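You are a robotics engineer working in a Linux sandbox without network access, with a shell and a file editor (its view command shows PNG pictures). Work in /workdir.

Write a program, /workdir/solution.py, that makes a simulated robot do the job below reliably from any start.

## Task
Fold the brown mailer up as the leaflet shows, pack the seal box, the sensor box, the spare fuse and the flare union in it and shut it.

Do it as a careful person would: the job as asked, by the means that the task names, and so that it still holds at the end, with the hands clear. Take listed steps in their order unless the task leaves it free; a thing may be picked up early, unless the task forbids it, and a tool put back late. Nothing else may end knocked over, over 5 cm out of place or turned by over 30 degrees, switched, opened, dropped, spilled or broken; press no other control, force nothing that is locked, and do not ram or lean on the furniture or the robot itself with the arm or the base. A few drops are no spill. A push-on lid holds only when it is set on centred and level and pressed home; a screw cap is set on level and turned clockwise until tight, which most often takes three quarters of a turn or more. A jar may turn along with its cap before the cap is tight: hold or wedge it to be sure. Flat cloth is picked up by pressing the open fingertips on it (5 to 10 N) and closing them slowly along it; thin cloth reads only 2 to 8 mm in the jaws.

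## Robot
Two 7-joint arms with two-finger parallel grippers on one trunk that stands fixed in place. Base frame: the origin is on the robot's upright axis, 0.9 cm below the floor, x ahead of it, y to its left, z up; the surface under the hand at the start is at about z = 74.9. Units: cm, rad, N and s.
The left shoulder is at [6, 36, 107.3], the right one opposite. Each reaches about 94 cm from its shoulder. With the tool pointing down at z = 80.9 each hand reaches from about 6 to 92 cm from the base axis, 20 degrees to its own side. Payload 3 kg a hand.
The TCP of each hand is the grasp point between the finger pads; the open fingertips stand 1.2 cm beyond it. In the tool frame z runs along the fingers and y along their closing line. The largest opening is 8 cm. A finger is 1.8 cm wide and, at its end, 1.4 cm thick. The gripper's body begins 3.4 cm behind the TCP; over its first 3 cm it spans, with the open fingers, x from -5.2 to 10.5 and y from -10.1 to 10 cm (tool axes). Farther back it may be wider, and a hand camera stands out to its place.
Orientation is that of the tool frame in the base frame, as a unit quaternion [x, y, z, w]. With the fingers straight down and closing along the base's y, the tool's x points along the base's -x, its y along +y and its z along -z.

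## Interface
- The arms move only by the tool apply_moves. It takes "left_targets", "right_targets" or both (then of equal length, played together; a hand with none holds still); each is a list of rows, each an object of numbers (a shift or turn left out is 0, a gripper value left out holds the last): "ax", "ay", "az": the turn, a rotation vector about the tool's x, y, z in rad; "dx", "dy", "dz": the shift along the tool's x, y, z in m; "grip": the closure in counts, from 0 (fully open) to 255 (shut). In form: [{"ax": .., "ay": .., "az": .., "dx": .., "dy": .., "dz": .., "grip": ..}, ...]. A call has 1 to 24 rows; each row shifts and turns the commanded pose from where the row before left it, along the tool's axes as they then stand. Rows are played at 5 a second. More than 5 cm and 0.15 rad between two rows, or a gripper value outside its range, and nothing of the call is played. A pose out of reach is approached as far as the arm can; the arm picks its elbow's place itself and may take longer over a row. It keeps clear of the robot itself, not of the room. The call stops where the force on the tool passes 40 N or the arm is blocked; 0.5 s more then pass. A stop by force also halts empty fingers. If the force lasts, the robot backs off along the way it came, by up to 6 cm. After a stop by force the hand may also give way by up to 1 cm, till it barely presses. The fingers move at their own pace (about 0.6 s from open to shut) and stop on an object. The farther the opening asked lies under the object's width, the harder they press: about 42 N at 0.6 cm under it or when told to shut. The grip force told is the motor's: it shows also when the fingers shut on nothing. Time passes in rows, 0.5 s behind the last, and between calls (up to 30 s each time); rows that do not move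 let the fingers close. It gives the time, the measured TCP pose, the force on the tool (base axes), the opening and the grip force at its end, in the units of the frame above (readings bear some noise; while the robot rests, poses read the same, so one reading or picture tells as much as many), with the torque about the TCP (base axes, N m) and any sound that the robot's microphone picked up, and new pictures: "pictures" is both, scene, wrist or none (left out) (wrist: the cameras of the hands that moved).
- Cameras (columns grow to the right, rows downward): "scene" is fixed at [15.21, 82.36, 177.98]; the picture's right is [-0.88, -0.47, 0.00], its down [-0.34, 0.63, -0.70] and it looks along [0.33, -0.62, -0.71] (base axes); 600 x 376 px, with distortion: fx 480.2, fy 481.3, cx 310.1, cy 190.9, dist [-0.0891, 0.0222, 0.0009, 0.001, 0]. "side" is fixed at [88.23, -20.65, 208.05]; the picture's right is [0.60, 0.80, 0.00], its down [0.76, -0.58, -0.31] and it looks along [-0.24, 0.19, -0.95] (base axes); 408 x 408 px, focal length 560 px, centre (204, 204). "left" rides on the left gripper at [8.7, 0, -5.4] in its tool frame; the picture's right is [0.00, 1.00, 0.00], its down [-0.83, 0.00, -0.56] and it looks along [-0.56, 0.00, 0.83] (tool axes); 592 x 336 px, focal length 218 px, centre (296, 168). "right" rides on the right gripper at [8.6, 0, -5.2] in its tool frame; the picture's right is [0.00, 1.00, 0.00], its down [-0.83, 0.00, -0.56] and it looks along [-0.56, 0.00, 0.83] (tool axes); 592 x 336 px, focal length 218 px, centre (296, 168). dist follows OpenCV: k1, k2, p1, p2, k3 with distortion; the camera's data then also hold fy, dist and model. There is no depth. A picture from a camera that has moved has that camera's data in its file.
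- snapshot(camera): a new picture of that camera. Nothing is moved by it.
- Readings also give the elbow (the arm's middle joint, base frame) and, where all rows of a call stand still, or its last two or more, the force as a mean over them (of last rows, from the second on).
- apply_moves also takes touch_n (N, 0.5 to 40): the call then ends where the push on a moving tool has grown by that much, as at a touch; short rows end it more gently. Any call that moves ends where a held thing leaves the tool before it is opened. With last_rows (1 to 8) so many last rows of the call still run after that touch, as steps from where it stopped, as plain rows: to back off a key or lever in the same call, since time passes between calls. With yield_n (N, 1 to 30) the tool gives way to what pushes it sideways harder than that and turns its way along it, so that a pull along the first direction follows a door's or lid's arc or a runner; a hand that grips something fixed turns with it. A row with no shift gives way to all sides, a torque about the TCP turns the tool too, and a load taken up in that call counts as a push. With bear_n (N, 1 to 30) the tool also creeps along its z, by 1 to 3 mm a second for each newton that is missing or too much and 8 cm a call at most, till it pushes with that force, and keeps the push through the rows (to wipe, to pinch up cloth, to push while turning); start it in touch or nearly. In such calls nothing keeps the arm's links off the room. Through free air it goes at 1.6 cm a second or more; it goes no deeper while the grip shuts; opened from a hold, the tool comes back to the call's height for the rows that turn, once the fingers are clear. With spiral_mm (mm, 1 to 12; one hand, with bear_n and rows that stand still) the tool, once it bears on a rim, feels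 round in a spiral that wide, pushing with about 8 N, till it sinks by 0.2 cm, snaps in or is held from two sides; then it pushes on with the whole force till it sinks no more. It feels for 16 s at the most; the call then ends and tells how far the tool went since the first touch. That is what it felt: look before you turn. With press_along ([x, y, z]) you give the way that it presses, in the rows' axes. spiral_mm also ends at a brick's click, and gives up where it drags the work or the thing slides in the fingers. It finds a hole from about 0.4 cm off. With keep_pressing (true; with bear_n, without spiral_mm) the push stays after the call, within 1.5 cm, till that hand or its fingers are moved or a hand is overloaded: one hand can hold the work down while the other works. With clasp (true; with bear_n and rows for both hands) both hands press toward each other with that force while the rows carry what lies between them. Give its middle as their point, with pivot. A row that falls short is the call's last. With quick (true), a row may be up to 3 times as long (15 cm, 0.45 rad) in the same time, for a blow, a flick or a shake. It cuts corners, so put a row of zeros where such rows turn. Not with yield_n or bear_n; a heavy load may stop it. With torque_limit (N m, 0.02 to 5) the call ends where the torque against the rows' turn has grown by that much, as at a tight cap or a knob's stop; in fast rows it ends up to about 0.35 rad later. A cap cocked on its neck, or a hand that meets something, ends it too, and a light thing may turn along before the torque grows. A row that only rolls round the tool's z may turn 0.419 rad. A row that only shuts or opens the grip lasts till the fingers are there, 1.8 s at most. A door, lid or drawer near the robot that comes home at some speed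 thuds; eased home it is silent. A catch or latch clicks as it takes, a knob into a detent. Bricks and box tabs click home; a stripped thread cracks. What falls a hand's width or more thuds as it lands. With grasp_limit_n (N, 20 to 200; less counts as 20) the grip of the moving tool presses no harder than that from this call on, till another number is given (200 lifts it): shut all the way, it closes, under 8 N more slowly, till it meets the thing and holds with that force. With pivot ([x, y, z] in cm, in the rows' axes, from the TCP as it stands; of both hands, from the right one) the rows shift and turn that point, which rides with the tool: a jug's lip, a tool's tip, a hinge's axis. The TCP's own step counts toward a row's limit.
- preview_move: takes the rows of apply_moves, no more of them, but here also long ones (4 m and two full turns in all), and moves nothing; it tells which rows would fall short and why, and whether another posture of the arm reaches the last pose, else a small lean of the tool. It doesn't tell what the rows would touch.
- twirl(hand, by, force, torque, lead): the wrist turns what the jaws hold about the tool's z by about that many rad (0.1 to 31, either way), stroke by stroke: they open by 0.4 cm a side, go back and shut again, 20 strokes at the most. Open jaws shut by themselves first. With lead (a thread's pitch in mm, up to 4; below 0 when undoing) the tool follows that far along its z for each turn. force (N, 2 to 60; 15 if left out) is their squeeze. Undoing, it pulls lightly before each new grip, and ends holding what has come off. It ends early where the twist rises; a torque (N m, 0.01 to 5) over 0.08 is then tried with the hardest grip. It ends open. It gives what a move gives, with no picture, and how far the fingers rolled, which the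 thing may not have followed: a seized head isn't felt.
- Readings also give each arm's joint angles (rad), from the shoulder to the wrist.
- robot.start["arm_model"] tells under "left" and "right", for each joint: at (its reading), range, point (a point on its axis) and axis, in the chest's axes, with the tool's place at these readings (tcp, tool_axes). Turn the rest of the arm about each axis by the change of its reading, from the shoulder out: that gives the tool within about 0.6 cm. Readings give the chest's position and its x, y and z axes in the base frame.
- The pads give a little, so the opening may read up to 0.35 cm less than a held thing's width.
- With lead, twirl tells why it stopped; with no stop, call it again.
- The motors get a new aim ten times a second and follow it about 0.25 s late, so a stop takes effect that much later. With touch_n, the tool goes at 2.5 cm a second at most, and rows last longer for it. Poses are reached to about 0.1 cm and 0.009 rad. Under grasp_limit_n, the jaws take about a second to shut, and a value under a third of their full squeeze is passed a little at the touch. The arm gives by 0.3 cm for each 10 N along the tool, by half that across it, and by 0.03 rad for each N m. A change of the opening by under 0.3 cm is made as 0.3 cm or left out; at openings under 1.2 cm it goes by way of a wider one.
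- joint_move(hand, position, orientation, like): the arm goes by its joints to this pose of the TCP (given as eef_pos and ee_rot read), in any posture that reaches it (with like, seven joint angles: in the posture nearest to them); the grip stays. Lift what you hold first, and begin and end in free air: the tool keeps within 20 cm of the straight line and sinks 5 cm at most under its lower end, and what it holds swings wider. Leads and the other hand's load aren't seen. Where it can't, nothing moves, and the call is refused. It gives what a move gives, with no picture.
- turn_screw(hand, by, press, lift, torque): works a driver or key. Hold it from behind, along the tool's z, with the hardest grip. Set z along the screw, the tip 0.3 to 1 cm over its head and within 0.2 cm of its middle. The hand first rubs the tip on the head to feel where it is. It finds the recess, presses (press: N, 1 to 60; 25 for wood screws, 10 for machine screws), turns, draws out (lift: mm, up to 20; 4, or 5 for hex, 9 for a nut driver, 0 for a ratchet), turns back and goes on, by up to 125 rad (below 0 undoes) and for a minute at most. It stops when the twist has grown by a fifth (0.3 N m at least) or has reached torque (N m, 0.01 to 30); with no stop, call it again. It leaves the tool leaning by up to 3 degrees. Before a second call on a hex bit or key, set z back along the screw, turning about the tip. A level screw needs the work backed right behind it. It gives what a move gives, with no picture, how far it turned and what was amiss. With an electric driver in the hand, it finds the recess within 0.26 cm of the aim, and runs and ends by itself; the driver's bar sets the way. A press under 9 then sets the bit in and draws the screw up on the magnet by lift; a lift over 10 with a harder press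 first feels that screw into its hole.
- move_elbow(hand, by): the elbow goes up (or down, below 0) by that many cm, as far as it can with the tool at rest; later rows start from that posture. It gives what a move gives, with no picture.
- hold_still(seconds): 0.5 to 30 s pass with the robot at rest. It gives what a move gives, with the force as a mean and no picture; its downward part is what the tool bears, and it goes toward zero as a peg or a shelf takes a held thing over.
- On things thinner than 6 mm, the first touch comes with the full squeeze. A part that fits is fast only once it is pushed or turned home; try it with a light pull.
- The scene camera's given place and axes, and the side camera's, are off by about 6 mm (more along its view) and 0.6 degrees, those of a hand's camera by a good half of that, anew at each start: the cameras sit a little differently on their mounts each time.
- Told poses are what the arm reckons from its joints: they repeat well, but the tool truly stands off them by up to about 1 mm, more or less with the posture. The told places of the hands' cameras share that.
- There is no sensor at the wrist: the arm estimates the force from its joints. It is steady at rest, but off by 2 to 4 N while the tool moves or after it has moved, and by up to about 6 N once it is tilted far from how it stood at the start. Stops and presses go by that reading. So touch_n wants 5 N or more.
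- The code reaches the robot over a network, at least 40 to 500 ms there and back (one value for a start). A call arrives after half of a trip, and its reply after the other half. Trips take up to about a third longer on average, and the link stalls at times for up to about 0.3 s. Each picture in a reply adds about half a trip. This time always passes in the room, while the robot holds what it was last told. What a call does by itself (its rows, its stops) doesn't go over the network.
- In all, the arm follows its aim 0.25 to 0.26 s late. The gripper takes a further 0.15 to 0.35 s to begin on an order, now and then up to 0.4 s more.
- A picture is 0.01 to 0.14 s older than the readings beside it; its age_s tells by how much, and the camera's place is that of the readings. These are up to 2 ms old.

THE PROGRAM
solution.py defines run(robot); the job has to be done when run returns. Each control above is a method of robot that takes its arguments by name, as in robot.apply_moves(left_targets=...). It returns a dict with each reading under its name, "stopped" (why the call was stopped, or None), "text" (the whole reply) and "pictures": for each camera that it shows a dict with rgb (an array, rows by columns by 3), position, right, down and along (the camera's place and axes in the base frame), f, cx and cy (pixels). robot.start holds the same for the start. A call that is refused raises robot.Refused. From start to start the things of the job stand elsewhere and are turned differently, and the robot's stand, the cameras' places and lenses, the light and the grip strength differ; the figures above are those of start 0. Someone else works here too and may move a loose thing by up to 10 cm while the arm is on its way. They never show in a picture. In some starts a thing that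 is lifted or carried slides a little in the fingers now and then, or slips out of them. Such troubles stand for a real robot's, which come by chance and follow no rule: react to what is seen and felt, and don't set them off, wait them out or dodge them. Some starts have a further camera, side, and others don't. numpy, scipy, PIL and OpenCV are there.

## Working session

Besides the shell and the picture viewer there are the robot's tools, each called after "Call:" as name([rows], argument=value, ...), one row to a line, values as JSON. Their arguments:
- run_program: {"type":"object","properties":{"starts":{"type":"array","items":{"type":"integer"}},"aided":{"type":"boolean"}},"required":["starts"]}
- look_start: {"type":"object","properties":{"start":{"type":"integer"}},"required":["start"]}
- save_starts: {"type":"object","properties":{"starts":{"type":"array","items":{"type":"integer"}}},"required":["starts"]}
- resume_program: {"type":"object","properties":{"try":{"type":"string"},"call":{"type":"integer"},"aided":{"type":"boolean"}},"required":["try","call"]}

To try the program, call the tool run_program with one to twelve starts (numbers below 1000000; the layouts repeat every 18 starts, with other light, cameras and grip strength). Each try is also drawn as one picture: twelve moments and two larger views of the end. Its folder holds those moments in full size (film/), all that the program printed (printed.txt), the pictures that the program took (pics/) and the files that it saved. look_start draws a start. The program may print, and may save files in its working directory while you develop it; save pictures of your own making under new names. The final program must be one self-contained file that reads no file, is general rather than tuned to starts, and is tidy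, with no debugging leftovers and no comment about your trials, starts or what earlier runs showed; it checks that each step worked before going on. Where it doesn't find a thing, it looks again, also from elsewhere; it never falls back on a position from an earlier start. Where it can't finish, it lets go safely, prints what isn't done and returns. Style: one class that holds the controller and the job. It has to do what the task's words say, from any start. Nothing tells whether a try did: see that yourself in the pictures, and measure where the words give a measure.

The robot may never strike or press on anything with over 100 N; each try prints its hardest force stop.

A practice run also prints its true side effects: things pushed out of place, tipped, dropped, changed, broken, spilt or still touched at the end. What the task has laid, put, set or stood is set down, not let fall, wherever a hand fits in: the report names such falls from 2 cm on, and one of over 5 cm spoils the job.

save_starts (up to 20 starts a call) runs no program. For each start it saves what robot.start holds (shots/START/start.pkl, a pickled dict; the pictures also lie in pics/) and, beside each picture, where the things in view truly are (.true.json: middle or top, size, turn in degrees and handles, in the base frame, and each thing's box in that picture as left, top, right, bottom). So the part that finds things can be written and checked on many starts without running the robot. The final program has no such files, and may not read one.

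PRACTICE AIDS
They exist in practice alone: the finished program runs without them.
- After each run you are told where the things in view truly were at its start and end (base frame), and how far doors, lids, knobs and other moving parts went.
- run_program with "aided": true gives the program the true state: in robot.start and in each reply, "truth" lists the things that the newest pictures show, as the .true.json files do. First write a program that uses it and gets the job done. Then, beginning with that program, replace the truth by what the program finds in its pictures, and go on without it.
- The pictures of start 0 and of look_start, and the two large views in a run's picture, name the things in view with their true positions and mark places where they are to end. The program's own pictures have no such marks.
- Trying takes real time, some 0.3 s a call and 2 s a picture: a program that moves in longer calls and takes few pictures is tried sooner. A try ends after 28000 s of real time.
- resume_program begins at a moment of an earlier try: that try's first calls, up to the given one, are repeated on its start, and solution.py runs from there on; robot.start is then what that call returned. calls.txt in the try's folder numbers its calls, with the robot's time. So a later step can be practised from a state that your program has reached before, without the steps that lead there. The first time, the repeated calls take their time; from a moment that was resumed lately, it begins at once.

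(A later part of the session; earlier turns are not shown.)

```bash
cd /workdir && cat src/a_head.py src/b_motion.py src/j_job.py
```

```text
"""Fold a roll-end mailer, pack four spare parts in it and shut it.

Lengths are in cm and angles in degrees.  The mailer frame has its origin on the table under the
middle of the base panel, x to the right, y toward the lid and z up.  A waypoint is a tuple
(TCP position, tool axes, finger gap) in the base frame, in which None means "as before".
"""
import itertools
import re

import cv2
import numpy as np
from scipy.optimize import least_squares
from scipy.spatial.transform import Rotation

HANDS = ('left', 'right')
SIDE = {'left': -1, 'right': 1}
OTHER = {'left': 'right', 'right': 'left'}


def vec(*values):
    return np.array(values, float)


def rot(rotvec):
    return cv2.Rodrigues(np.asarray(rotvec, float))[0]


def rx(angle):
    return rot([np.radians(angle), 0, 0])


def ry(angle):
    return rot([0, np.radians(angle), 0])


def rz(angle):
    return rot([0, 0, np.radians(angle)])


def down(heading):
    """Tool axes with the fingers straight down and the camera's side toward the heading."""
    return rz(heading) @ np.diag([1.0, -1.0, -1.0])


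def cos_sin(angle):
    return np.cos(np.radians(angle)), np.sin(np.radians(angle))


def wrap(angle, period=360):
    return (angle + period / 2) % period - period / 2


def turn_between(axes, goal):
    return Rotation.from_matrix(axes.T @ goal).as_rotvec()


def cuboid(xs, ys, zs):
    return np.array(list(itertools.product(xs, ys, zs)), float)


def mailer_panels():
    """Each panel's parent, a point and the axis of its crease, and its corners in the flat."""
    def slab(outline):
        return np.array([(x, y, z) for x, y in outline for z in (-CARD / 2, CARD / 2)])

    def both_sides(half):
        return slab(half + [(-x, y) for x, y in half])

    panels = {
        'base': (None, None, None, both_sides([(9.85, -5.67), (9.85, 5.67)])),
        'front': ('base', vec(0, -WALL_Y, 0), vec(-1, 0, 0),
                  both_sides([(9.48, -5.67), (9.48, -11.55)])),
        'back': ('base', vec(0, WALL_Y, 0), vec(1, 0, 0), both_sides([(9.48, 5.67), (9.48, 11.57)])),
        'lid': ('back', vec(0, 11.57, 0), vec(1, 0, 0), both_sides([(8.7, 11.57), (8.7, 22.52)])),
        'tuck': ('lid', vec(0, 22.52, 0), vec(1, 0, 0),
                 both_sides([(8.3, 22.52), (8.3, 25.7), (8.0, 26.7), (7.3, 27.4), (6.3, 27.7)]))}
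    ear = [(9.48, 11.4), (12.5, 11.2), (14.88, 9.8), (14.88, 6.35), (14.5, 6.0), (9.48, 6.0)]
    wing = [(8.7, 11.6), (10.6, 12.45), (12.1, 14.0), (13.7, 16.45), (13.7, 20.1), (8.7, 21.9)]
    for side, sign in SIDE.items():
        for name, parent, outline in (
                ('front ear', 'front', [(x, -y) for x, y in ear]),
                ('back ear', 'back', ear),
                ('wing', 'lid', wing),
                ('wall', 'base', [(9.85, -5.8), (9.85, 5.8), (15.74, -5.8), (15.74, 5.8)]),
                ('top', f'{side} wall', [(15.74, -5.5), (15.74, 5.5), (16.41, -5.5), (16.41, 5.5)]),
                ('liner', f'{side} top', [(16.41, -5.45), (16.41, 5.45), (22.2, -5.13), (22.2, 5.13)])):
            panels[f'{side} {name}'] = (parent, vec(sign * outline[0][0], 0, 0), vec(0, -sign, 0),
                                        slab(outline) * (sign, 1, 1))
    return panels


CARD = 0.3
WALL_Y = 5.67
PANELS = mailer_panels()
PANEL_ENDS = np.cumsum([0] + [len(panel[3]) for panel in PANELS.values()])
BLANK_MIDDLE = vec(0, 5, 0)
LID_HINGE = vec(0, WALL_Y, 6.05)
LID_LENGTH = 10.95
DRAG_SPOTS = [vec(x * sign, y, 0) for sign in (-1, 1) for x, y in
              ((19, 0), (11.3, -8.3), (11.8, 8.3), (10.3, 17.5), (4.5, 24), (4, -8))]
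CARD_CHROMA = 0.27
NOMINAL_TABLE_Z = 74.5
WORK_AREA = cuboid((48, 80), (-42, 42), (NOMINAL_TABLE_Z,))
TURNING_PLACE = 20  # in from the table's edge: the blank turns there without tipping or touching
EDGE_SKEW = -30  # the blank's turn against the table's edge, which suits the left wrist
DRAG_DEPTH = 0.33  # how far the fingertips aim into the card, for a light press
DRAG_GAIN = 1.08  # the blank lags a little behind the fingertips
CREASE_TIME = 13  # seconds that an overbent crease is held, to take its set
GRASP_PITCH = 8
PACKING_AXES = rx(GRASP_PITCH) @ down(-90)
CARRY_HEIGHT = 3.2  # just over the other parts

# For each kind of crease, the range of angles to look for and the weight of the expected one.
# An ear shows only as a sliver, and only while it sticks out, so the picture alone decides.
CREASE_SEARCH = {'base': (0, 131, 3), 'lid': (-50, 92, 3), 'ear': (-50, -19, 0), 'other': (-50, 131, 3)}

# How far a hand camera may be off: shift, turn and the blur of an edge in pixels.
MOUNT_SPREAD = {(hand, key): spread for hand in HANDS for key, spread in
                zip((0, 1, 2, 3, 4, 5, 'blur'), (0.35, 0.35, 0.6, 0.4, 0.4, 0.4, 0.4))}

# Typical length, width and height of what shows of each part, the share of that length that
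# shows at its foot, the least spread of log light on it, and its range of (warm, green) log
# chroma against the table.
PARTS = {
    'seal box': dict(size=(6.0, 4.0, 1.8), foot=1.0, contrast=0.03, tint=((-0.5, 0.25), (0.45, 3))),
    'sensor box': dict(size=(7.1, 3.6, 1.8), foot=1.0, contrast=0.03, tint=((-4, -0.5), (-0.35, 0.25))),
    'flare union': dict(size=(5.0, 1.6, 1.8), foot=1.0, contrast=0.03, tint=((0.45, 0.075), (4, 1))),
    'spare fuse': dict(size=(4.8, 2.2, 2.4), foot=0.55, contrast=0.065, tint=((0.07, -0.13), (0.27, 0.08)))}

# The order of packing, each part with the end of the free room that it goes to (0: the middle)
# and the height of the fingertips over its foot.
PACKING = {'flare union': (1, 0.45), 'seal box': (-1, 0.6), 'sensor box': (1, 0.8), 'spare fuse': (0, 1.2)}

# Points of the tool: the TCP, the fingertips, and their edges toward and away from the camera.
TCP, TIP, TIP_NEAR, TIP_FAR = (0, 0, 0), (0, 0, 1.2), (0.9, 0, 1.2), (-0.9, 0, 1.2)
STAY = (None, None, None)

# Joint angles with the hand over the table, from elbow in to elbow far out.
POSTURES = np.array([
    [0.9, 0.3, -0.6, 2.15, 0.2, 0.9, 0.3], [0.2, 0.1, 0.1, 2.15, 0.0, 0.85, 0.3],
    [-0.7, 0.3, 0.95, 2.15, -0.3, 0.85, 0.45], [-1.05, 0.5, 1.3, 2.15, -0.55, 0.95, 0.6],
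    [-1.2, 0.7, 1.45, 2.15, -0.8, 1.1, 0.7], [-1.2, 0.95, 1.55, 2.1, -1.0, 1.25, 0.8],
    [-1.2, 1.2, 1.6, 2.1, -1.2, 1.4, 0.85], [-1.15, 1.45, 1.65, 2.1, -1.4, 1.55, 0.85]])


class MailerJob:
    """Arm control, perception and the steps of the job.  A step that fails raises RuntimeError."""

    def __init__(self, robot):
        self.robot = robot
        self.reading = robot.start
        self.aim = {hand: self.pose(hand) for hand in HANDS}
        self.arms = {hand: self.read_arm(hand) for hand in HANDS}
        # The mailer's crease angles and pose, and the errors of the hand cameras' mounts.
        self.state = dict.fromkeys([*PANELS, *MOUNT_SPREAD], 0.0)
        self.state.update(x=0.0, y=0.0, z=NOMINAL_TABLE_Z, yaw=0.0, scale=1.0)
        self.tints = {}
        self.calibrated = False
        self.table_origin = self.table_yaw = self.table_outline = None
        self.parts = {}
        self.packed = {}
        self.locked = set()
        self.exits = {}  # for a hand that holds something, its way to let go and leave
        self.clicks = 0

    # ---------------------------------------------------------------- moving

    def pose(self, hand):
        return (vec(*self.reading[f'{hand}_eef_pos']),
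                Rotation.from_quat(self.reading[f'{hand}_ee_rot']).as_matrix())

    def gap(self, hand):
        return self.reading[f'{hand}_finger_gap']

    def interpolate(self, plans, step, turn):
        """Cut the hands' waypoints into equally many steps of at most step cm and turn rad."""
        now, steps = dict(self.aim), {hand: [] for hand in plans}
        for ways in zip(*plans.values()):
            legs = {hand: (np.zeros(3) if position is None else position - now[hand][0],
                           np.zeros(3) if axes is None else turn_between(now[hand][1], axes), gap)
                    for hand, (position, axes, gap) in zip(plans, ways)}
            count = 1 + int(0.999 * max(max(np.linalg.norm(shift) / step, np.linalg.norm(twist) / turn)
                                        for shift, twist, _ in legs.values()))
            for hand, (shift, twist, gap) in legs.items():
                position, axes = now[hand]
                steps[hand] += [(position + shift * share, axes @ rot(twist * share), gap)
                                for share in np.arange(1, count + 1) / count]
                now[hand] = steps[hand][-1][:2]
        return steps

    def row(self, hand, way):
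        """The controller's row that takes the hand's aim to this waypoint."""
        (position, axes), self.aim[hand] = self.aim[hand], way[:2]
        change = np.r_[(way[0] - position) @ axes / 100, turn_between(axes, way[1])].round(8)
        row = dict(zip(('dx', 'dy', 'dz', 'ax', 'ay', 'az'), change.tolist()))
        if way[2] is not None:
            row['grip'] = float(np.clip(255 * (1 - way[2] / 8), 0, 255))
        return row

    def move(self, plans, step=4.0, turn=0.14, loaded=False, **options):
        """Take the hands through their waypoints together; False if a touch ended that early.

        The move goes on when a flap springs out of jaws that aren't meant to be loaded, and a
        slow one also after a single jolt, as when card snaps over.
        """
        may_jolt = step <= 2
        while any(plans.values()):
            steps = self.interpolate(plans, step, turn)
            self.reading = self.robot.apply_moves(**options, **{
                f'{hand}_targets': [self.row(hand, way) for way in ways[:24]]
                for hand, ways in steps.items()})
            text, stopped, played = self.reading['text'], self.reading['stopped'], 24
            self.clicks += text.count('click')
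            if stopped:
                self.recover_aims(plans)
                if 'touch_n' in options:
                    return False
                played = int(re.search(r'stopped in row (\d+)|$', text).group(1) or 24)
                if 'force' in stopped and may_jolt:
                    may_jolt, played = False, played - 1
                elif loaded or 'left the tool' not in stopped:
                    raise RuntimeError(stopped)
            elif 'out of reach' in text:
                self.aim.update({hand: self.pose(hand) for hand in plans})
                raise RuntimeError(re.search('.*out of reach.*', text).group())
            plans = {hand: ways[played:] for hand, ways in steps.items()}
        return True

    def recover_aims(self, moving):
        """A stop sets both aims to where the hands are, so a holding hand has to press anew."""
        holds = {hand: [(*self.aim[hand], None)] for hand in self.exits if hand not in moving}
        self.aim = {hand: self.pose(hand) for hand in HANDS}
        self.move(holds, step=0.3)

    def go(self, hand, *ways, **options):
        return self.move({hand: list(ways)}, **options)

    def grip(self, hand, gap, rows=1, **options):
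        self.go(hand, *[(None, None, gap)] * rows, **options)

    def wait(self, seconds):
        self.reading = self.robot.hold_still(seconds=seconds)

    def lifted(self, hand, height):
        return self.aim[hand][0] + vec(0, 0, height), None, None

    def from_mailer(self, point):
        state = self.state
        return state['scale'] * vec(*point) @ rz(state['yaw']).T + (state['x'], state['y'], state['z'])

    def in_mailer(self, point):
        return (point - self.from_mailer(TCP)) @ rz(self.state['yaw']) / self.state['scale']

    def way(self, point, axes, contact=TIP, gap=None, side=1):
        """The waypoint that puts a point of the tool at a point of the mailer.

        With side -1 all is mirrored from the mailer's right to its left.
        """
        mirror, flip = np.diag([side, 1, 1]), np.diag([1, side, 1])
        axes = rz(self.state['yaw']) @ mirror @ axes @ flip
        return self.from_mailer(mirror @ point) - axes @ flip @ contact, axes, gap

    # ---------------------------------------------------------------- arm postures

    def read_arm(self, hand):
        start = self.robot.start
        model, chest = start['arm_model'][hand], np.array(start['chest axes'])
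        axes = np.array(model['axis']) @ chest
        axes /= np.linalg.norm(axes, axis=1, keepdims=True)
        return dict(at=vec(*model['at']), limits=np.array(model['range']).T, axes=axes,
                    cross=np.cross(np.eye(3), axes[:, None]),
                    points=np.array(model['point']) @ chest + start['chest position'],
                    tcp=vec(*model['tcp']) @ chest + start['chest position'],
                    tool=(np.array(model['tool_axes']) @ chest).T)

    def forward(self, hand, joints):
        """The tool's position and axes, a point on each joint, and the Jacobian."""
        arm = self.arms[hand]
        angles = (joints - arm['at'])[:, None, None]
        turns = np.eye(3) + np.sin(angles) * arm['cross'] + (1 - np.cos(angles)) * arm['cross'] @ arm['cross']
        frame, origin, points, axes = np.eye(3), np.zeros(3), np.empty((7, 3)), np.empty((7, 3))
        for i in range(7):
            points[i], axes[i] = frame @ arm['points'][i] + origin, frame @ arm['axes'][i]
            frame = frame @ turns[i]
            origin = points[i] - frame @ arm['points'][i]
        tcp = frame @ arm['tcp'] + origin
        return tcp, frame @ arm['tool'], points, np.c_[np.cross(axes, tcp - points) / 30, axes].T

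    def inverse(self, hand, joints, position, axes, rounds):
        """Damped least-squares steps toward a pose, much as the robot's own controller takes them."""
        for _ in range(rounds):
            tcp, tool, points, jacobian = self.forward(hand, joints)
            error = np.r_[(position - tcp) / 30, tool @ turn_between(tool, axes)]
            miss = np.linalg.norm(error)
            if miss < 0.004:
                break
            change = jacobian.T @ np.linalg.solve(jacobian @ jacobian.T + 0.001 * np.eye(6), error)
            joints = np.clip(joints + change * min(1, 0.12 / miss), *self.arms[hand]['limits'])
        return joints, miss, points, jacobian

    def ease(self, hand, joints, ways):
        """The least margin from joint ends, singular poses, the table and the other arm's side
        along these waypoints; below 0 where the arm can't follow them."""
        low, high = self.arms[hand]['limits']
        least = 1.5
        for position, axes, _ in ways:
            joints, miss, points, jacobian = self.inverse(hand, joints, position, axes, 8)
            margin = min(np.minimum(joints - low, high - joints).min() / 0.3,
                         np.linalg.svd(jacobian, compute_uv=False)[-1] / 0.25,
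                         (points[3, 2] - self.state['z'] - 12) / 10,
                         (-SIDE[hand] * points[3, 1] - 8) / 16)
            least = min(least, margin - 60 * max(miss - 0.004, 0))
            if least < -1:
                break
        return least

    def best_posture(self, hand, ways):
        """The ease of these waypoints and the joint angles at the present pose that give it."""
        ways = self.interpolate({hand: ways}, 5, 0.2)[hand]
        options = [vec(*self.reading[f'{hand}_joint angles'])]
        options += [self.inverse(hand, seed, *self.aim[hand], 40)[0] for seed in POSTURES]
        eases = [self.ease(hand, joints, ways) for joints in options]
        best = 0 if eases[0] > 0.9 * abs(max(eases)) else np.argmax(eases)
        return eases[best], options[best]

    def lookout(self, hand):
        """The free pose from which a hand sees the mailer and sets out on its tasks."""
        middle = self.from_mailer((0, 3, 0))
        return (vec(np.clip(middle[0] - 4, 42, 62), 0.6 * middle[1] - 25 * SIDE[hand], middle[2] + 31),
                ry(18) @ down(180), None)

    def withdraw(self, *hands):
        """Bring the hands to their lookouts."""
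        away = [hand for hand in hands if np.linalg.norm(self.aim[hand][0] - self.lookout(hand)[0]) > 3]
        self.move({hand: [self.lookout(hand)] for hand in away})

    def prepare(self, hand, ways):
        """At the lookout, take the posture from which the arm follows these waypoints best."""
        self.withdraw(hand)
        position, axes = self.aim[hand]
        self.reading = self.robot.joint_move(
            hand=hand, position=position.tolist(), like=self.best_posture(hand, ways)[1].tolist(),
            orientation=Rotation.from_matrix(axes).as_quat().tolist())


    # ---------------------------------------------------------------- the job

    def back_off(self):
        """Let go of everything and draw the hands out along their fingers."""
        for hand in sorted(HANDS, key=lambda hand: hand in self.exits):
            position, axes = self.aim[hand]
            out = position - 5 * axes[:, 2]
            ways = self.exits.pop(hand, None) or [
                (None, None, min(self.gap(hand) + 1.5, 8)), (out, None, None),
                (vec(*out[:2], self.state['z'] + 26), None, None)]
            for way in ways if position[2] < self.state['z'] + 26 else []:
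                try:
                    self.go(hand, way, step=2)
                except (RuntimeError, self.robot.Refused) as error:
                    print(f'While backing off the {hand} hand: {error}')

    def until(self, goal, is_done, action, creases=(), least=0, most=3):
        """Look and act in turn, so many times at least and at most, until the goal is seen met."""
        for tries in range(most + 1):
            try:
                if self.calibrated:
                    self.note_parts(self.inspect(*creases))
                if tries >= least and is_done():
                    return
                if tries < most:
                    action()
            except (RuntimeError, self.robot.Refused) as error:
                print(f'While trying to {goal}: {error}')
                self.back_off()
        raise RuntimeError(f'could not {goal}')

    def bend(self, crease, angle, action, *others):
        self.until(f'fold the {crease} crease', lambda: self.state[crease] > angle, action, (crease, *others), least=1)

    def fold_box(self):
        self.until('find the mailer', lambda: self.calibrated, self.survey)
        self.until('clear the table', lambda: not self.parts_in_the_way(), self.clear_a_part, most=10)
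        self.until('bring the blank to the edge', self.is_at_edge, self.drag_toward_edge, most=9)
        self.bend('back', 14, self.crease_back, 'base')
        self.bend('front', 82, self.raise_front, 'base')
        self.bend('back', 80, self.raise_back, 'base', 'lid')
        for hand in ('right', 'left'):
            self.bend(f'{hand} back ear', 55, lambda: self.fold_back_ear(hand), 'back')
            self.bend(f'{hand} front ear', 55, lambda: self.fold_front_ear(hand))
        for hand in ('left', 'right'):
            self.until(f'lock the {hand} side', lambda: hand in self.locked, lambda: self.lock_side(hand),
                       ('back', f'{hand} wall'))

    def pack_box(self):
        self.until('open the lid wide', lambda: self.lid_lean() < -8, self.open_lid, ('lid',))
        self.release(*HANDS)
        self.until('pack the parts', lambda: len(self.packed) == len(PARTS), self.pack_a_part, most=18)

    def shut_box(self):
        for hand in HANDS:
            self.bend(f'{hand} wing', 80, lambda: self.fold_wing(hand), 'lid')
        self.release(*HANDS)
        self.bend('tuck', 38, self.fold_tuck, 'lid')
        self.until('shut the lid', self.is_shut, self.shut_lid, ('lid',), least=1)

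    def run(self):
        stages = {'folding the mailer': self.fold_box, 'packing it': self.pack_box, 'shutting it': self.shut_box}
        for number, stage in enumerate(stages.values()):
            try:
                stage()
            except RuntimeError as error:
                self.back_off()
                print(f'Stopped: {error}. Not done: {", ".join(list(stages)[number:])}.')
                return
        print('The mailer is folded, packed and shut.')


def run(robot):
    MailerJob(robot).run()
```

```bash
cd /workdir && cat src/d_vision.py src/e_scene.py src/f_survey.py
```

```text
    # ---------------------------------------------------------------- pictures

    def hand_solids(self, hand):
        """Convex pieces, a little oversize, that cover a hand and its forearm."""
        position, axes = self.pose(hand)
        inner = self.gap(hand) / 2 - 0.6
        finger = np.vstack([cuboid((-1.5, 1.5), (inner, inner + 2.7), (1.9,)),
                            cuboid((-1.7, 1.7), (inner, inner + 4.2), (-2.4, -4))])
        pieces = [finger, finger * (1, -1, 1), cuboid((-5.5, 3), (-11, 11), (-3, -12)),
                  cuboid((2, 11.3), (-2.4, 2.4), (-4.2, -11)), cuboid((-7, 7), (-7, 7), (-11, -30))]
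        return [position + piece @ axes.T for piece in pieces]

    @staticmethod
    def cut_at_lens(view, solid):
        """The piece of a convex solid that lies in front of the camera."""
        depth = (solid - view['origin']) @ view['axes'][:, 2] - 2
        cuts = [solid[a] + (solid[b] - solid[a]) * depth[a] / (depth[a] - depth[b])
                for a in np.flatnonzero(depth > 0) for b in np.flatnonzero(depth <= 0)]
        return np.array([*solid[depth > 0], *cuts])

    def make_view(self, hand, picture):
        """A hand camera's picture as log chroma, with a mask of what the hands leave visible."""
        light = np.log(cv2.GaussianBlur(np.asarray(picture['rgb'], np.float32), (0, 0), 0.7) + 6)
        red, green, blue = cv2.split(light)
        view = dict(hand=hand, origin=vec(*picture['position']), focal=picture['f'],
                    axes=np.array([picture[key] for key in ('right', 'down', 'along')]).T,
                    centre=vec(picture['cx'], picture['cy']) - 0.5, light=light.mean(axis=2))
        hidden = self.hand_solids(hand)[:2] + self.hand_solids(OTHER[hand])
        hidden = [self.cut_at_lens(view, solid) for solid in hidden]
        view['clear'] = ~self.paint(view, [self.project(view, solid) for solid in hidden if len(solid)])
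        chroma = np.dstack([red - blue, green - (red + blue) / 2])
        if hand not in self.tints:
            work_area = self.paint(view, [self.project(view, WORK_AREA)])
            self.tints[hand] = self.learn_tints(chroma[view['clear'] & work_area])
        table, card = self.tints[hand]
        chroma -= table
        chroma[..., 1] -= np.maximum(chroma[..., 0], 0) * card[1] / card[0]
        view['chroma'] = chroma
        view['card'] = chroma[..., 0] - CARD_CHROMA
        view['votes'] = np.sign(view['card']) * view['clear']
        return view

    @staticmethod
    def learn_tints(chroma):
        """The chroma of the table, and of the card against it, among pixels of the work area."""
        greys = np.round(chroma[chroma[:, 0] < 0.25] / 0.03)
        tints, counts = np.unique(greys, axis=0, return_counts=True)
        table = np.median(chroma[np.linalg.norm(chroma - 0.03 * tints[counts.argmax()], axis=1) < 0.05], axis=0)
        browns = (chroma - table)[abs(chroma[:, 0] - table[0] - 0.52) < 0.17]
        return table, np.median(np.vstack([browns, (0.5, 0.04)]), axis=0)

    def camera(self, view, state=None):
        """The camera's place and axes, corrected by the calibration of its mount."""
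        mount = vec(*((state or self.state)[view['hand'], i] for i in range(6)))
        return view['origin'] + view['axes'] @ mount[:3], view['axes'] @ rot(np.radians(mount[3:]))

    def project(self, view, points, state=None):
        origin, axes = self.camera(view, state)
        local = (points - origin) @ axes
        return view['centre'] + view['focal'] * local[..., :2] / np.maximum(local[..., 2:], 1.0)

    def unproject(self, view, pixels, height):
        """Where the rays of these pixels pass the given height over the table."""
        origin, axes = self.camera(view)
        rays = np.c_[(pixels - view['centre']) / view['focal'], np.ones(len(pixels))] @ axes.T
        return origin + rays * (self.state['z'] + height - origin[2]) / np.minimum(rays[:, 2:], -1e-3)

    @staticmethod
    def paint(view, solids):
        mask = np.zeros(view['light'].shape, np.uint8)
        for pixels in solids:
            cv2.fillConvexPoly(mask, cv2.convexHull(np.round(pixels * 4).astype(np.int32)), 1, shift=2)
        return mask.view(bool)

    @staticmethod
    def sample(image, pixels):
        return cv2.remap(image.astype(np.float32), pixels.astype(np.float32), None, cv2.INTER_LINEAR)

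    # ---------------------------------------------------------------- tracking the mailer

    @staticmethod
    def corners(state):
        """The corners of all panels in the base frame."""
        placed = {}
        for name, (parent, point, axis, _) in PANELS.items():
            if parent is None:
                axes, origin = np.eye(3), vec(0, 0, CARD / 2)
                point, axis = vec(0, WALL_Y, 0), vec(-1, 0, 0)
            else:
                axes, origin = placed[parent]
            folded = axes @ rot(axis * np.radians(state[name]))
            placed[name] = folded, origin + (axes - folded) @ point
        local = np.vstack([PANELS[name][3] @ axes.T + origin for name, (axes, origin) in placed.items()])
        return state['scale'] * local @ rz(state['yaw']).T + (state['x'], state['y'], state['z'])

    def silhouette(self, view, pixels):
        return self.paint(view, np.split(pixels, PANEL_ENDS[1:-1]))

    def choose(self, views, options):
        """Of these (change of state, cost), adopt the one whose silhouette covers the card best."""
        def merit(option):
            corners = self.corners({**self.state, **option[0]})
            return sum(view['votes'][self.silhouette(view, self.project(view, corners))].sum()
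                       for view in views) - option[1]
        self.state.update(max(options, key=merit)[0])

    def match_outline(self, view, reach):
        """Pair points on the model's silhouette with the nearest card edge within reach pixels.

        Gives the points as weights on the corners, their outward normals, the edge pixels and
        the number of points that were tried.
        """
        corners = self.corners(self.state)
        pixels = self.project(view, corners)
        weights, normals = [], []
        for first, last in zip(PANEL_ENDS, PANEL_ENDS[1:]):
            hull = first + cv2.convexHull(pixels[first:last].astype(np.float32), returnPoints=False)[:, 0]
            for a, b in zip(hull, np.roll(hull, -1)):
                run = pixels[b] - pixels[a]
                count = min(int(np.linalg.norm(run) / 4), 40)
                along = np.zeros((count, len(corners)))
                along[:, b] = (np.arange(count) + 0.5) / max(count, 1)
                along[:, a] = 1 - along[:, b]
                weights.append(along)
                normals += [vec(run[1], -run[0]) / max(np.linalg.norm(run), 1)] * count
        weights, normals = np.vstack(weights), np.array(normals)
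        points = self.project(view, weights @ corners)
        steps = np.arange(-reach - 1, reach + 2)
        lines = points[:, None] + steps[:, None] * normals[:, None]
        beyond = self.sample(self.silhouette(view, pixels), (points + 2.5 * normals)[:, None])[:, 0]
        clear = self.sample(view['clear'], lines) > 0.99
        tried = (beyond < 0.2) & clear[:, reach - 1:reach + 4].all(axis=1)
        card = self.sample(view['card'], lines)
        falls = (card[:, :-1] > 0) & (card[:, 1:] <= 0) & clear[:, :-1] & clear[:, 1:]
        offsets = np.where(falls, steps[:-1] - card[:, :-1] / np.minimum(np.diff(card), -1e-6), np.inf)
        offset = offsets[np.arange(len(points)), abs(offsets).argmin(axis=1)]
        found = tried & (abs(offset) <= reach)
        edges = points[found] + offset[found, None] * normals[found]
        return weights[found], normals[found], edges, tried.sum()

    def refine(self, views, spread):
        """Fit the state entries named in spread (name: prior deviation) to the card's outline.

        Gives the share of the model's outline that then lies on an edge.
        """
        names, sigma = list(spread), vec(*spread.values())
        prior, change = vec(*(self.state[name] for name in names)), np.zeros(len(names))

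        def misses(trial):
            state = {**self.state, **dict(zip(names, prior + sigma * trial))}
            corners = self.corners(state)
            return np.concatenate([
                ((self.project(view, weights @ corners, state) - edges) * normals).sum(axis=1)
                + state[view['hand'], 'blur'] for view, (weights, normals, edges, _) in zip(views, matches)])

        for reach in (18, 14, 10, 7, 5, 4, 3, 3):
            matches = [self.match_outline(view, reach) for view in views]
            miss = misses(change)
            slopes = np.array([misses(change + step) - miss for step in 0.01 * np.eye(len(names))]) / 0.01
            trust = 0.5 / (1 + (miss / (0.25 * reach)) ** 2)
            change -= np.linalg.solve(slopes * trust @ slopes.T + np.eye(len(names)),
                                      slopes * trust @ miss + change)
            self.state.update(zip(names, prior + sigma * change))
        return (abs(misses(change)) < 1.5).sum() / max(sum(match[3] for match in matches), 1)

    # ---------------------------------------------------------------- table and parts

    def map_table(self, views):
        """Find the table top and its front edge; gives the middle of the card on it, or None."""
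        grid = np.stack(np.meshgrid(np.arange(15, 110, 0.5), np.arange(-90, 90, 0.5), self.state['z'],
                                    indexing='ij'), axis=-1)[:, :, 0]
        seen = bare = card = 0
        for view in views:
            pixels = self.project(view, grid)
            plain = np.linalg.norm(cv2.blur(view['chroma'], (3, 3)), axis=2) < 0.065
            bright = view['light'] > np.percentile(view['light'], 75) - 0.45
            seen += self.sample(view['clear'], pixels)
            bare += self.sample(view['clear'] & plain & bright, pixels)
            card += self.sample(view['votes'] > 0, pixels)
        bare = self.large_patches(bare > 0.45 * seen, 0.2)
        front = grid[bare.argmax(axis=0), np.arange(grid.shape[1])][bare.any(axis=0)]
        if len(front) < 120:
            return None
        lines = [np.polyfit(pair[:, 1], pair[:, 0], 1) for pair in np.stack([front[:-80], front[80:]], 1)]
        near = max((abs(np.polyval(line, front[:, 1]) - front[:, 0]) < 0.8 for line in lines), key=np.sum)
        slope, ahead = np.polyfit(front[near, 1], front[near, 0], 1)
        self.table_yaw = -90 - np.degrees(np.arctan(slope))
        self.table_origin = vec(ahead - 0.25, 0, 0)
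        self.table_outline = cv2.convexHull(grid[bare][:, :2].astype(np.float32))
        card = self.large_patches((card > 0.6 * seen) & (abs(self.on_table(grid)[..., 1] - 21) < 27), 0.7)
        return grid[card].mean(axis=0) if card.sum() > 2000 else None

    @staticmethod
    def large_patches(mask, share):
        mask = cv2.morphologyEx(mask.astype(np.uint8), cv2.MORPH_OPEN, np.ones((5, 5), np.uint8))
        _, labels, stats, _ = cv2.connectedComponentsWithStats(mask)
        areas = stats[:, cv2.CC_STAT_AREA] * (np.arange(len(stats)) > 0)
        return (areas > share * areas.max())[labels]

    def on_table(self, point):
        """A point as (along the front edge to the right, in from it, over the top)."""
        return (point - self.table_origin - vec(0, 0, self.state['z'])) @ rz(self.table_yaw)

    def from_table(self, along, inward, height=0.0):
        return self.table_origin + rz(self.table_yaw) @ vec(along, inward, self.state['z'] + height)

    def table_margin(self, point):
        return cv2.pointPolygonTest(self.table_outline, (point[0], point[1]), True)

    def fit_part(self, name, view, hull):
        """The cuboid lying on the table whose silhouette fits this outline, and its misfit."""
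        size = PARTS[name]['size']
        rays = np.array(cos_sin(np.arange(0, 360, 15)))
        extent = (hull @ rays).max(axis=0) + 0.3
        flat = self.unproject(view, hull, size[2] / 2)
        (x, y), _, yaw = cv2.minAreaRect(flat[:, :2].astype(np.float32))
        pixel = np.linalg.norm(flat.mean(axis=0) - view['origin']) / view['focal']
        block = cuboid((-0.5, 0.5), (-0.5, 0.5), (0, 1))
        block[::2, 0] *= PARTS[name]['foot']

        def misses(guess):
            solid = block * (*guess[3:], size[2]) @ rz(guess[2]).T + (*guess[:2], self.state['z'])
            return np.r_[((self.project(view, solid) @ rays).max(axis=0) - extent) * pixel,
                         0.5 * (guess[3:] - size[:2])]

        fit = min((least_squares(misses, [x, y, yaw + turn, *size[:2]], method='lm', max_nfev=80)
                   for turn in (0, 90)), key=lambda result: result.cost)
        return dict(at=vec(*fit.x[:2], self.state['z']), yaw=fit.x[2], length=fit.x[3], width=fit.x[4],
                    doubt=np.sqrt(fit.cost) + 0.5 * abs(fit.x[3:] - size[:2]).sum() + 4 * pixel)

    @staticmethod
    def filled(mask):
        mask = cv2.dilate(mask, None, iterations=2)
        for contour in cv2.findContours(mask, cv2.RETR_EXTERNAL, cv2.CHAIN_APPROX_SIMPLE)[0]:
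            if cv2.arcLength(contour, True) < 500:
                cv2.fillConvexPoly(mask, cv2.convexHull(contour), 255)
        return mask

    def part_mask(self, name, view):
        """The pixels of a part's tint.  The pale fuse may glare, and looks like the boxes' labels."""
        mask = cv2.inRange(view['chroma'], *PARTS[name]['tint'])
        if name != 'spare fuse':
            return mask
        glare = view['light'] - cv2.medianBlur((40 * view['light']).astype(np.uint8), 61) / 40 > 0.25
        mask[glare & (np.linalg.norm(view['chroma'], axis=2) < 0.2)] = 255
        for box in ('seal box', 'sensor box'):
            mask &= ~self.filled(self.part_mask(box, view))
        mask = cv2.morphologyEx(cv2.medianBlur(mask, 3), cv2.MORPH_CLOSE, np.ones((3, 3), np.uint8))
        return cv2.morphologyEx(mask, cv2.MORPH_OPEN, np.ones((5, 5), np.uint8))

    def may_be_part(self, name, view, hull):
        """Whether a blob has a part's size and lies in full view, on the table or in the box."""
        flat = self.unproject(view, hull, 1.0)
        middle = flat.mean(axis=0)
        if (not 5 < cv2.contourArea(flat[:, :2].astype(np.float32)) < 70
                or self.table_margin(middle) < 1 or self.on_table(middle)[1] > 50):
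            return False
        rim = np.linspace(hull, np.roll(hull, 1, axis=0), 4, endpoint=False).reshape(1, -1, 2)
        outward = rim - hull.mean(axis=0)
        ring = rim + 6 * outward / np.linalg.norm(outward, axis=2, keepdims=True)
        core = rim - outward * np.linspace(0.3, 1, 5)[:, None, None]
        ground = (np.linalg.norm(self.sample(view['chroma'], ring), axis=2) < 0.065) | (
            self.sample(view['card'], ring) > 0)
        return ((ground.mean() > 0.45 or self.is_in_box(middle))
                and self.sample(view['clear'], ring).min() > 0.5
                and self.sample(view['light'], core).std() > PARTS[name]['contrast'])

    def spot_part(self, name, views):
        """The most plausible sighting of a part in these views, or None."""
        sightings = []
        for view in views:
            for contour in cv2.findContours(self.part_mask(name, view), cv2.RETR_LIST, cv2.CHAIN_APPROX_SIMPLE)[0]:
                hull = cv2.convexHull(contour)[:, 0].astype(np.float32)
                if cv2.contourArea(contour, oriented=True) < -25 and self.may_be_part(name, view, hull):
                    sightings.append(self.fit_part(name, view, hull))
        return min((s for s in sightings if s['doubt'] < 3.5), key=lambda s: s['doubt'], default=None)

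    # ---------------------------------------------------------------- looking

    def look(self, *hands):
        return [self.make_view(hand, self.robot.snapshot(camera=hand)['pictures'][hand])
                for hand in hands]

    def look_from(self, x, y, height, tilt=25):
        """Both hands' views from mirrored places over the table."""
        self.move({hand: [(vec(x, -y * SIDE[hand], self.state['z'] + height), ry(tilt) @ down(180), 0.5)]
                   for hand in HANDS})
        return self.look(*HANDS)

    def search_pose(self, views):
        """Try a coarse and then a fine grid of poses around the mailer's last known one."""
        for shift, turn, count in ((3, 15, 4), (1.2, 5, 2)):
            steps, state = range(-count, count + 1), self.state
            self.choose(views, [
                (dict(x=state['x'] + i * shift, y=state['y'] + j * shift, yaw=state['yaw'] + k * turn), 0)
                for i, j, k in itertools.product(steps, repeat=3)])

    def locate(self, views, creases=()):
        """Update the mailer's pose and these creases; gives the share of its outline that fits."""
        creases = [name for name in PANELS if name in creases and not self.is_locked(name)]
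        heights = np.maximum.reduceat(self.corners(self.state)[:, 2], PANEL_ENDS[:-1]) - self.state['z']
        spread = {name: 2.0 for name, height in zip(PANELS, heights) if height > 1 and not self.is_locked(name)}
        spread.update(dict.fromkeys(creases, 8.0), x=2.0, y=2.0, yaw=5.0)
        expected, results = self.state, []
        for moved in (False, True):
            self.state = dict(expected)
            if moved:
                self.search_pose(views)
            for name in creases:
                low, high, weight = CREASE_SEARCH.get(name.split()[-1], CREASE_SEARCH['other'])
                self.choose(views, [({name: angle}, weight * abs(angle - expected[name]))
                                    for angle in (self.state[name], *range(low, high, 6))])
                self.refine(views, spread)
            results.append((self.refine(views, spread), self.state))
            if results[-1][0] > 0.75:
                break
        fit, self.state = max(results, key=lambda result: result[0])
        return fit

    def is_locked(self, name):
        side, _, panel = name.partition(' ')
        return side in self.locked and panel != 'wing' or name in ('front', 'back') and bool(self.locked)

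    def inspect(self, *creases):
        """Find the mailer and these creases from the free hands' lookouts, else from further back."""
        hands = [hand for hand in HANDS if hand not in self.exits]
        self.withdraw(*hands)
        expected, views = dict(self.state), self.look(*hands)
        if self.locate(views, creases) < 0.6:
            self.move({hand: [(self.aim[hand][0] + vec(-8, 4 * SIDE[hand], 5), None, None)] for hand in hands})
            self.state, views = expected, views + self.look(*hands)
            if self.locate(views, creases) < 0.4:
                self.state = expected
                raise RuntimeError('the mailer does not look as it should')
        return views

    def confirm(self):
        """See from where the hands are that the mailer has not been moved meanwhile."""
        expected, base, views = dict(self.state), self.corners(self.state)[:8], self.look(*HANDS)
        fit = self.refine(views, dict(x=1.0, y=1.0, yaw=3.0))
        shift, self.state = abs(self.corners(self.state)[:8] - base).max(), expected
        if fit < 0.3 or shift > 0.8:
            raise RuntimeError('the mailer is not where it was')
        return views

    def feel_table(self):
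        """Press both hands lightly on the flat blank; gives the table's height."""
        spots = self.drag_spots(self.from_mailer(BLANK_MIDDLE), self.state['yaw'])

        def tips(height):
            return {hand: [self.way(spot + (0, 0, height), axes, gap=0.5)] for hand, (spot, axes) in spots.items()}

        self.move(tips(4))
        self.confirm()
        self.move(tips(1), step=1)
        for depth in (0.3, 0.6, 0.9):
            self.move(tips(-depth), step=0.2)
            if all(self.pose(hand)[0][2] - self.aim[hand][0][2] > 0.15 for hand in HANDS):
                break
        else:
            raise RuntimeError('the table was not felt where it was seen')
        height = np.mean([self.pose(hand)[0][2] for hand in HANDS]) - TIP[2] - CARD
        self.move(tips(6))
        return height

    def survey(self):
        """Find the table and the flat blank, and calibrate the hand cameras on the blank."""
        self.state.update(dict.fromkeys(MOUNT_SPREAD, 0.0), scale=1.0)
        views = self.look_from(48, 22, 37.5) + self.look_from(66, 30, 34.5)
        middle = self.map_table(views)
        if middle is None:
            views += self.look_from(56, 16, 42, tilt=32)
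            middle = self.map_table(views)
        if middle is None:
            raise RuntimeError('no flat mailer is in view')
        self.choose(views, [(dict(zip('xy', middle - rz(yaw) @ BLANK_MIDDLE), yaw=yaw), 0)
                            for yaw in range(-180, 180, 6)])
        pose = dict(x=3.0, y=3.0, yaw=8.0)
        self.refine(views, dict(pose, z=1.0))
        middle = np.minimum(self.from_mailer(BLANK_MIDDLE), (68, np.inf, np.inf))
        self.move({hand: [(middle + vec(-3, -17 * side, 22), down(-110 * side), 8)]
                   for hand, side in SIDE.items()})
        views += self.look(*HANDS)
        if self.refine(views, {**pose, **MOUNT_SPREAD, 'z': 1.0}) < 0.8:
            raise RuntimeError('the views of the mailer disagree')
        self.state['z'] = self.feel_table()
        self.refine(views, {**pose, **MOUNT_SPREAD, 'z': 0.03, 'scale': 0.003})
        self.map_table(views[:4])
        self.note_parts(views)
        self.calibrated = True

    def note_parts(self, views):
        """Keep each part's best sighting, or a newer one that shows it a little way off."""
        for name in PARTS:
            new, old = name not in self.packed and self.spot_part(name, views), self.parts.get(name)
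            if new and (not old or new['doubt'] < old['doubt'] or 2 < np.linalg.norm(new['at'] - old['at']) < 14):
                self.parts[name] = new

    def search_part(self, name):
        """Look for a part from one place after another."""
        self.parts.pop(name, None)
        self.withdraw(*HANDS)
        for x, y in ((58, 24), (70, 15), (66, 42), (46, 44), (44, 18)):
            self.note_parts(self.look_from(x, y, 32))
            if name in self.parts:
                return
        raise RuntimeError(f'the {name} was not found')
```

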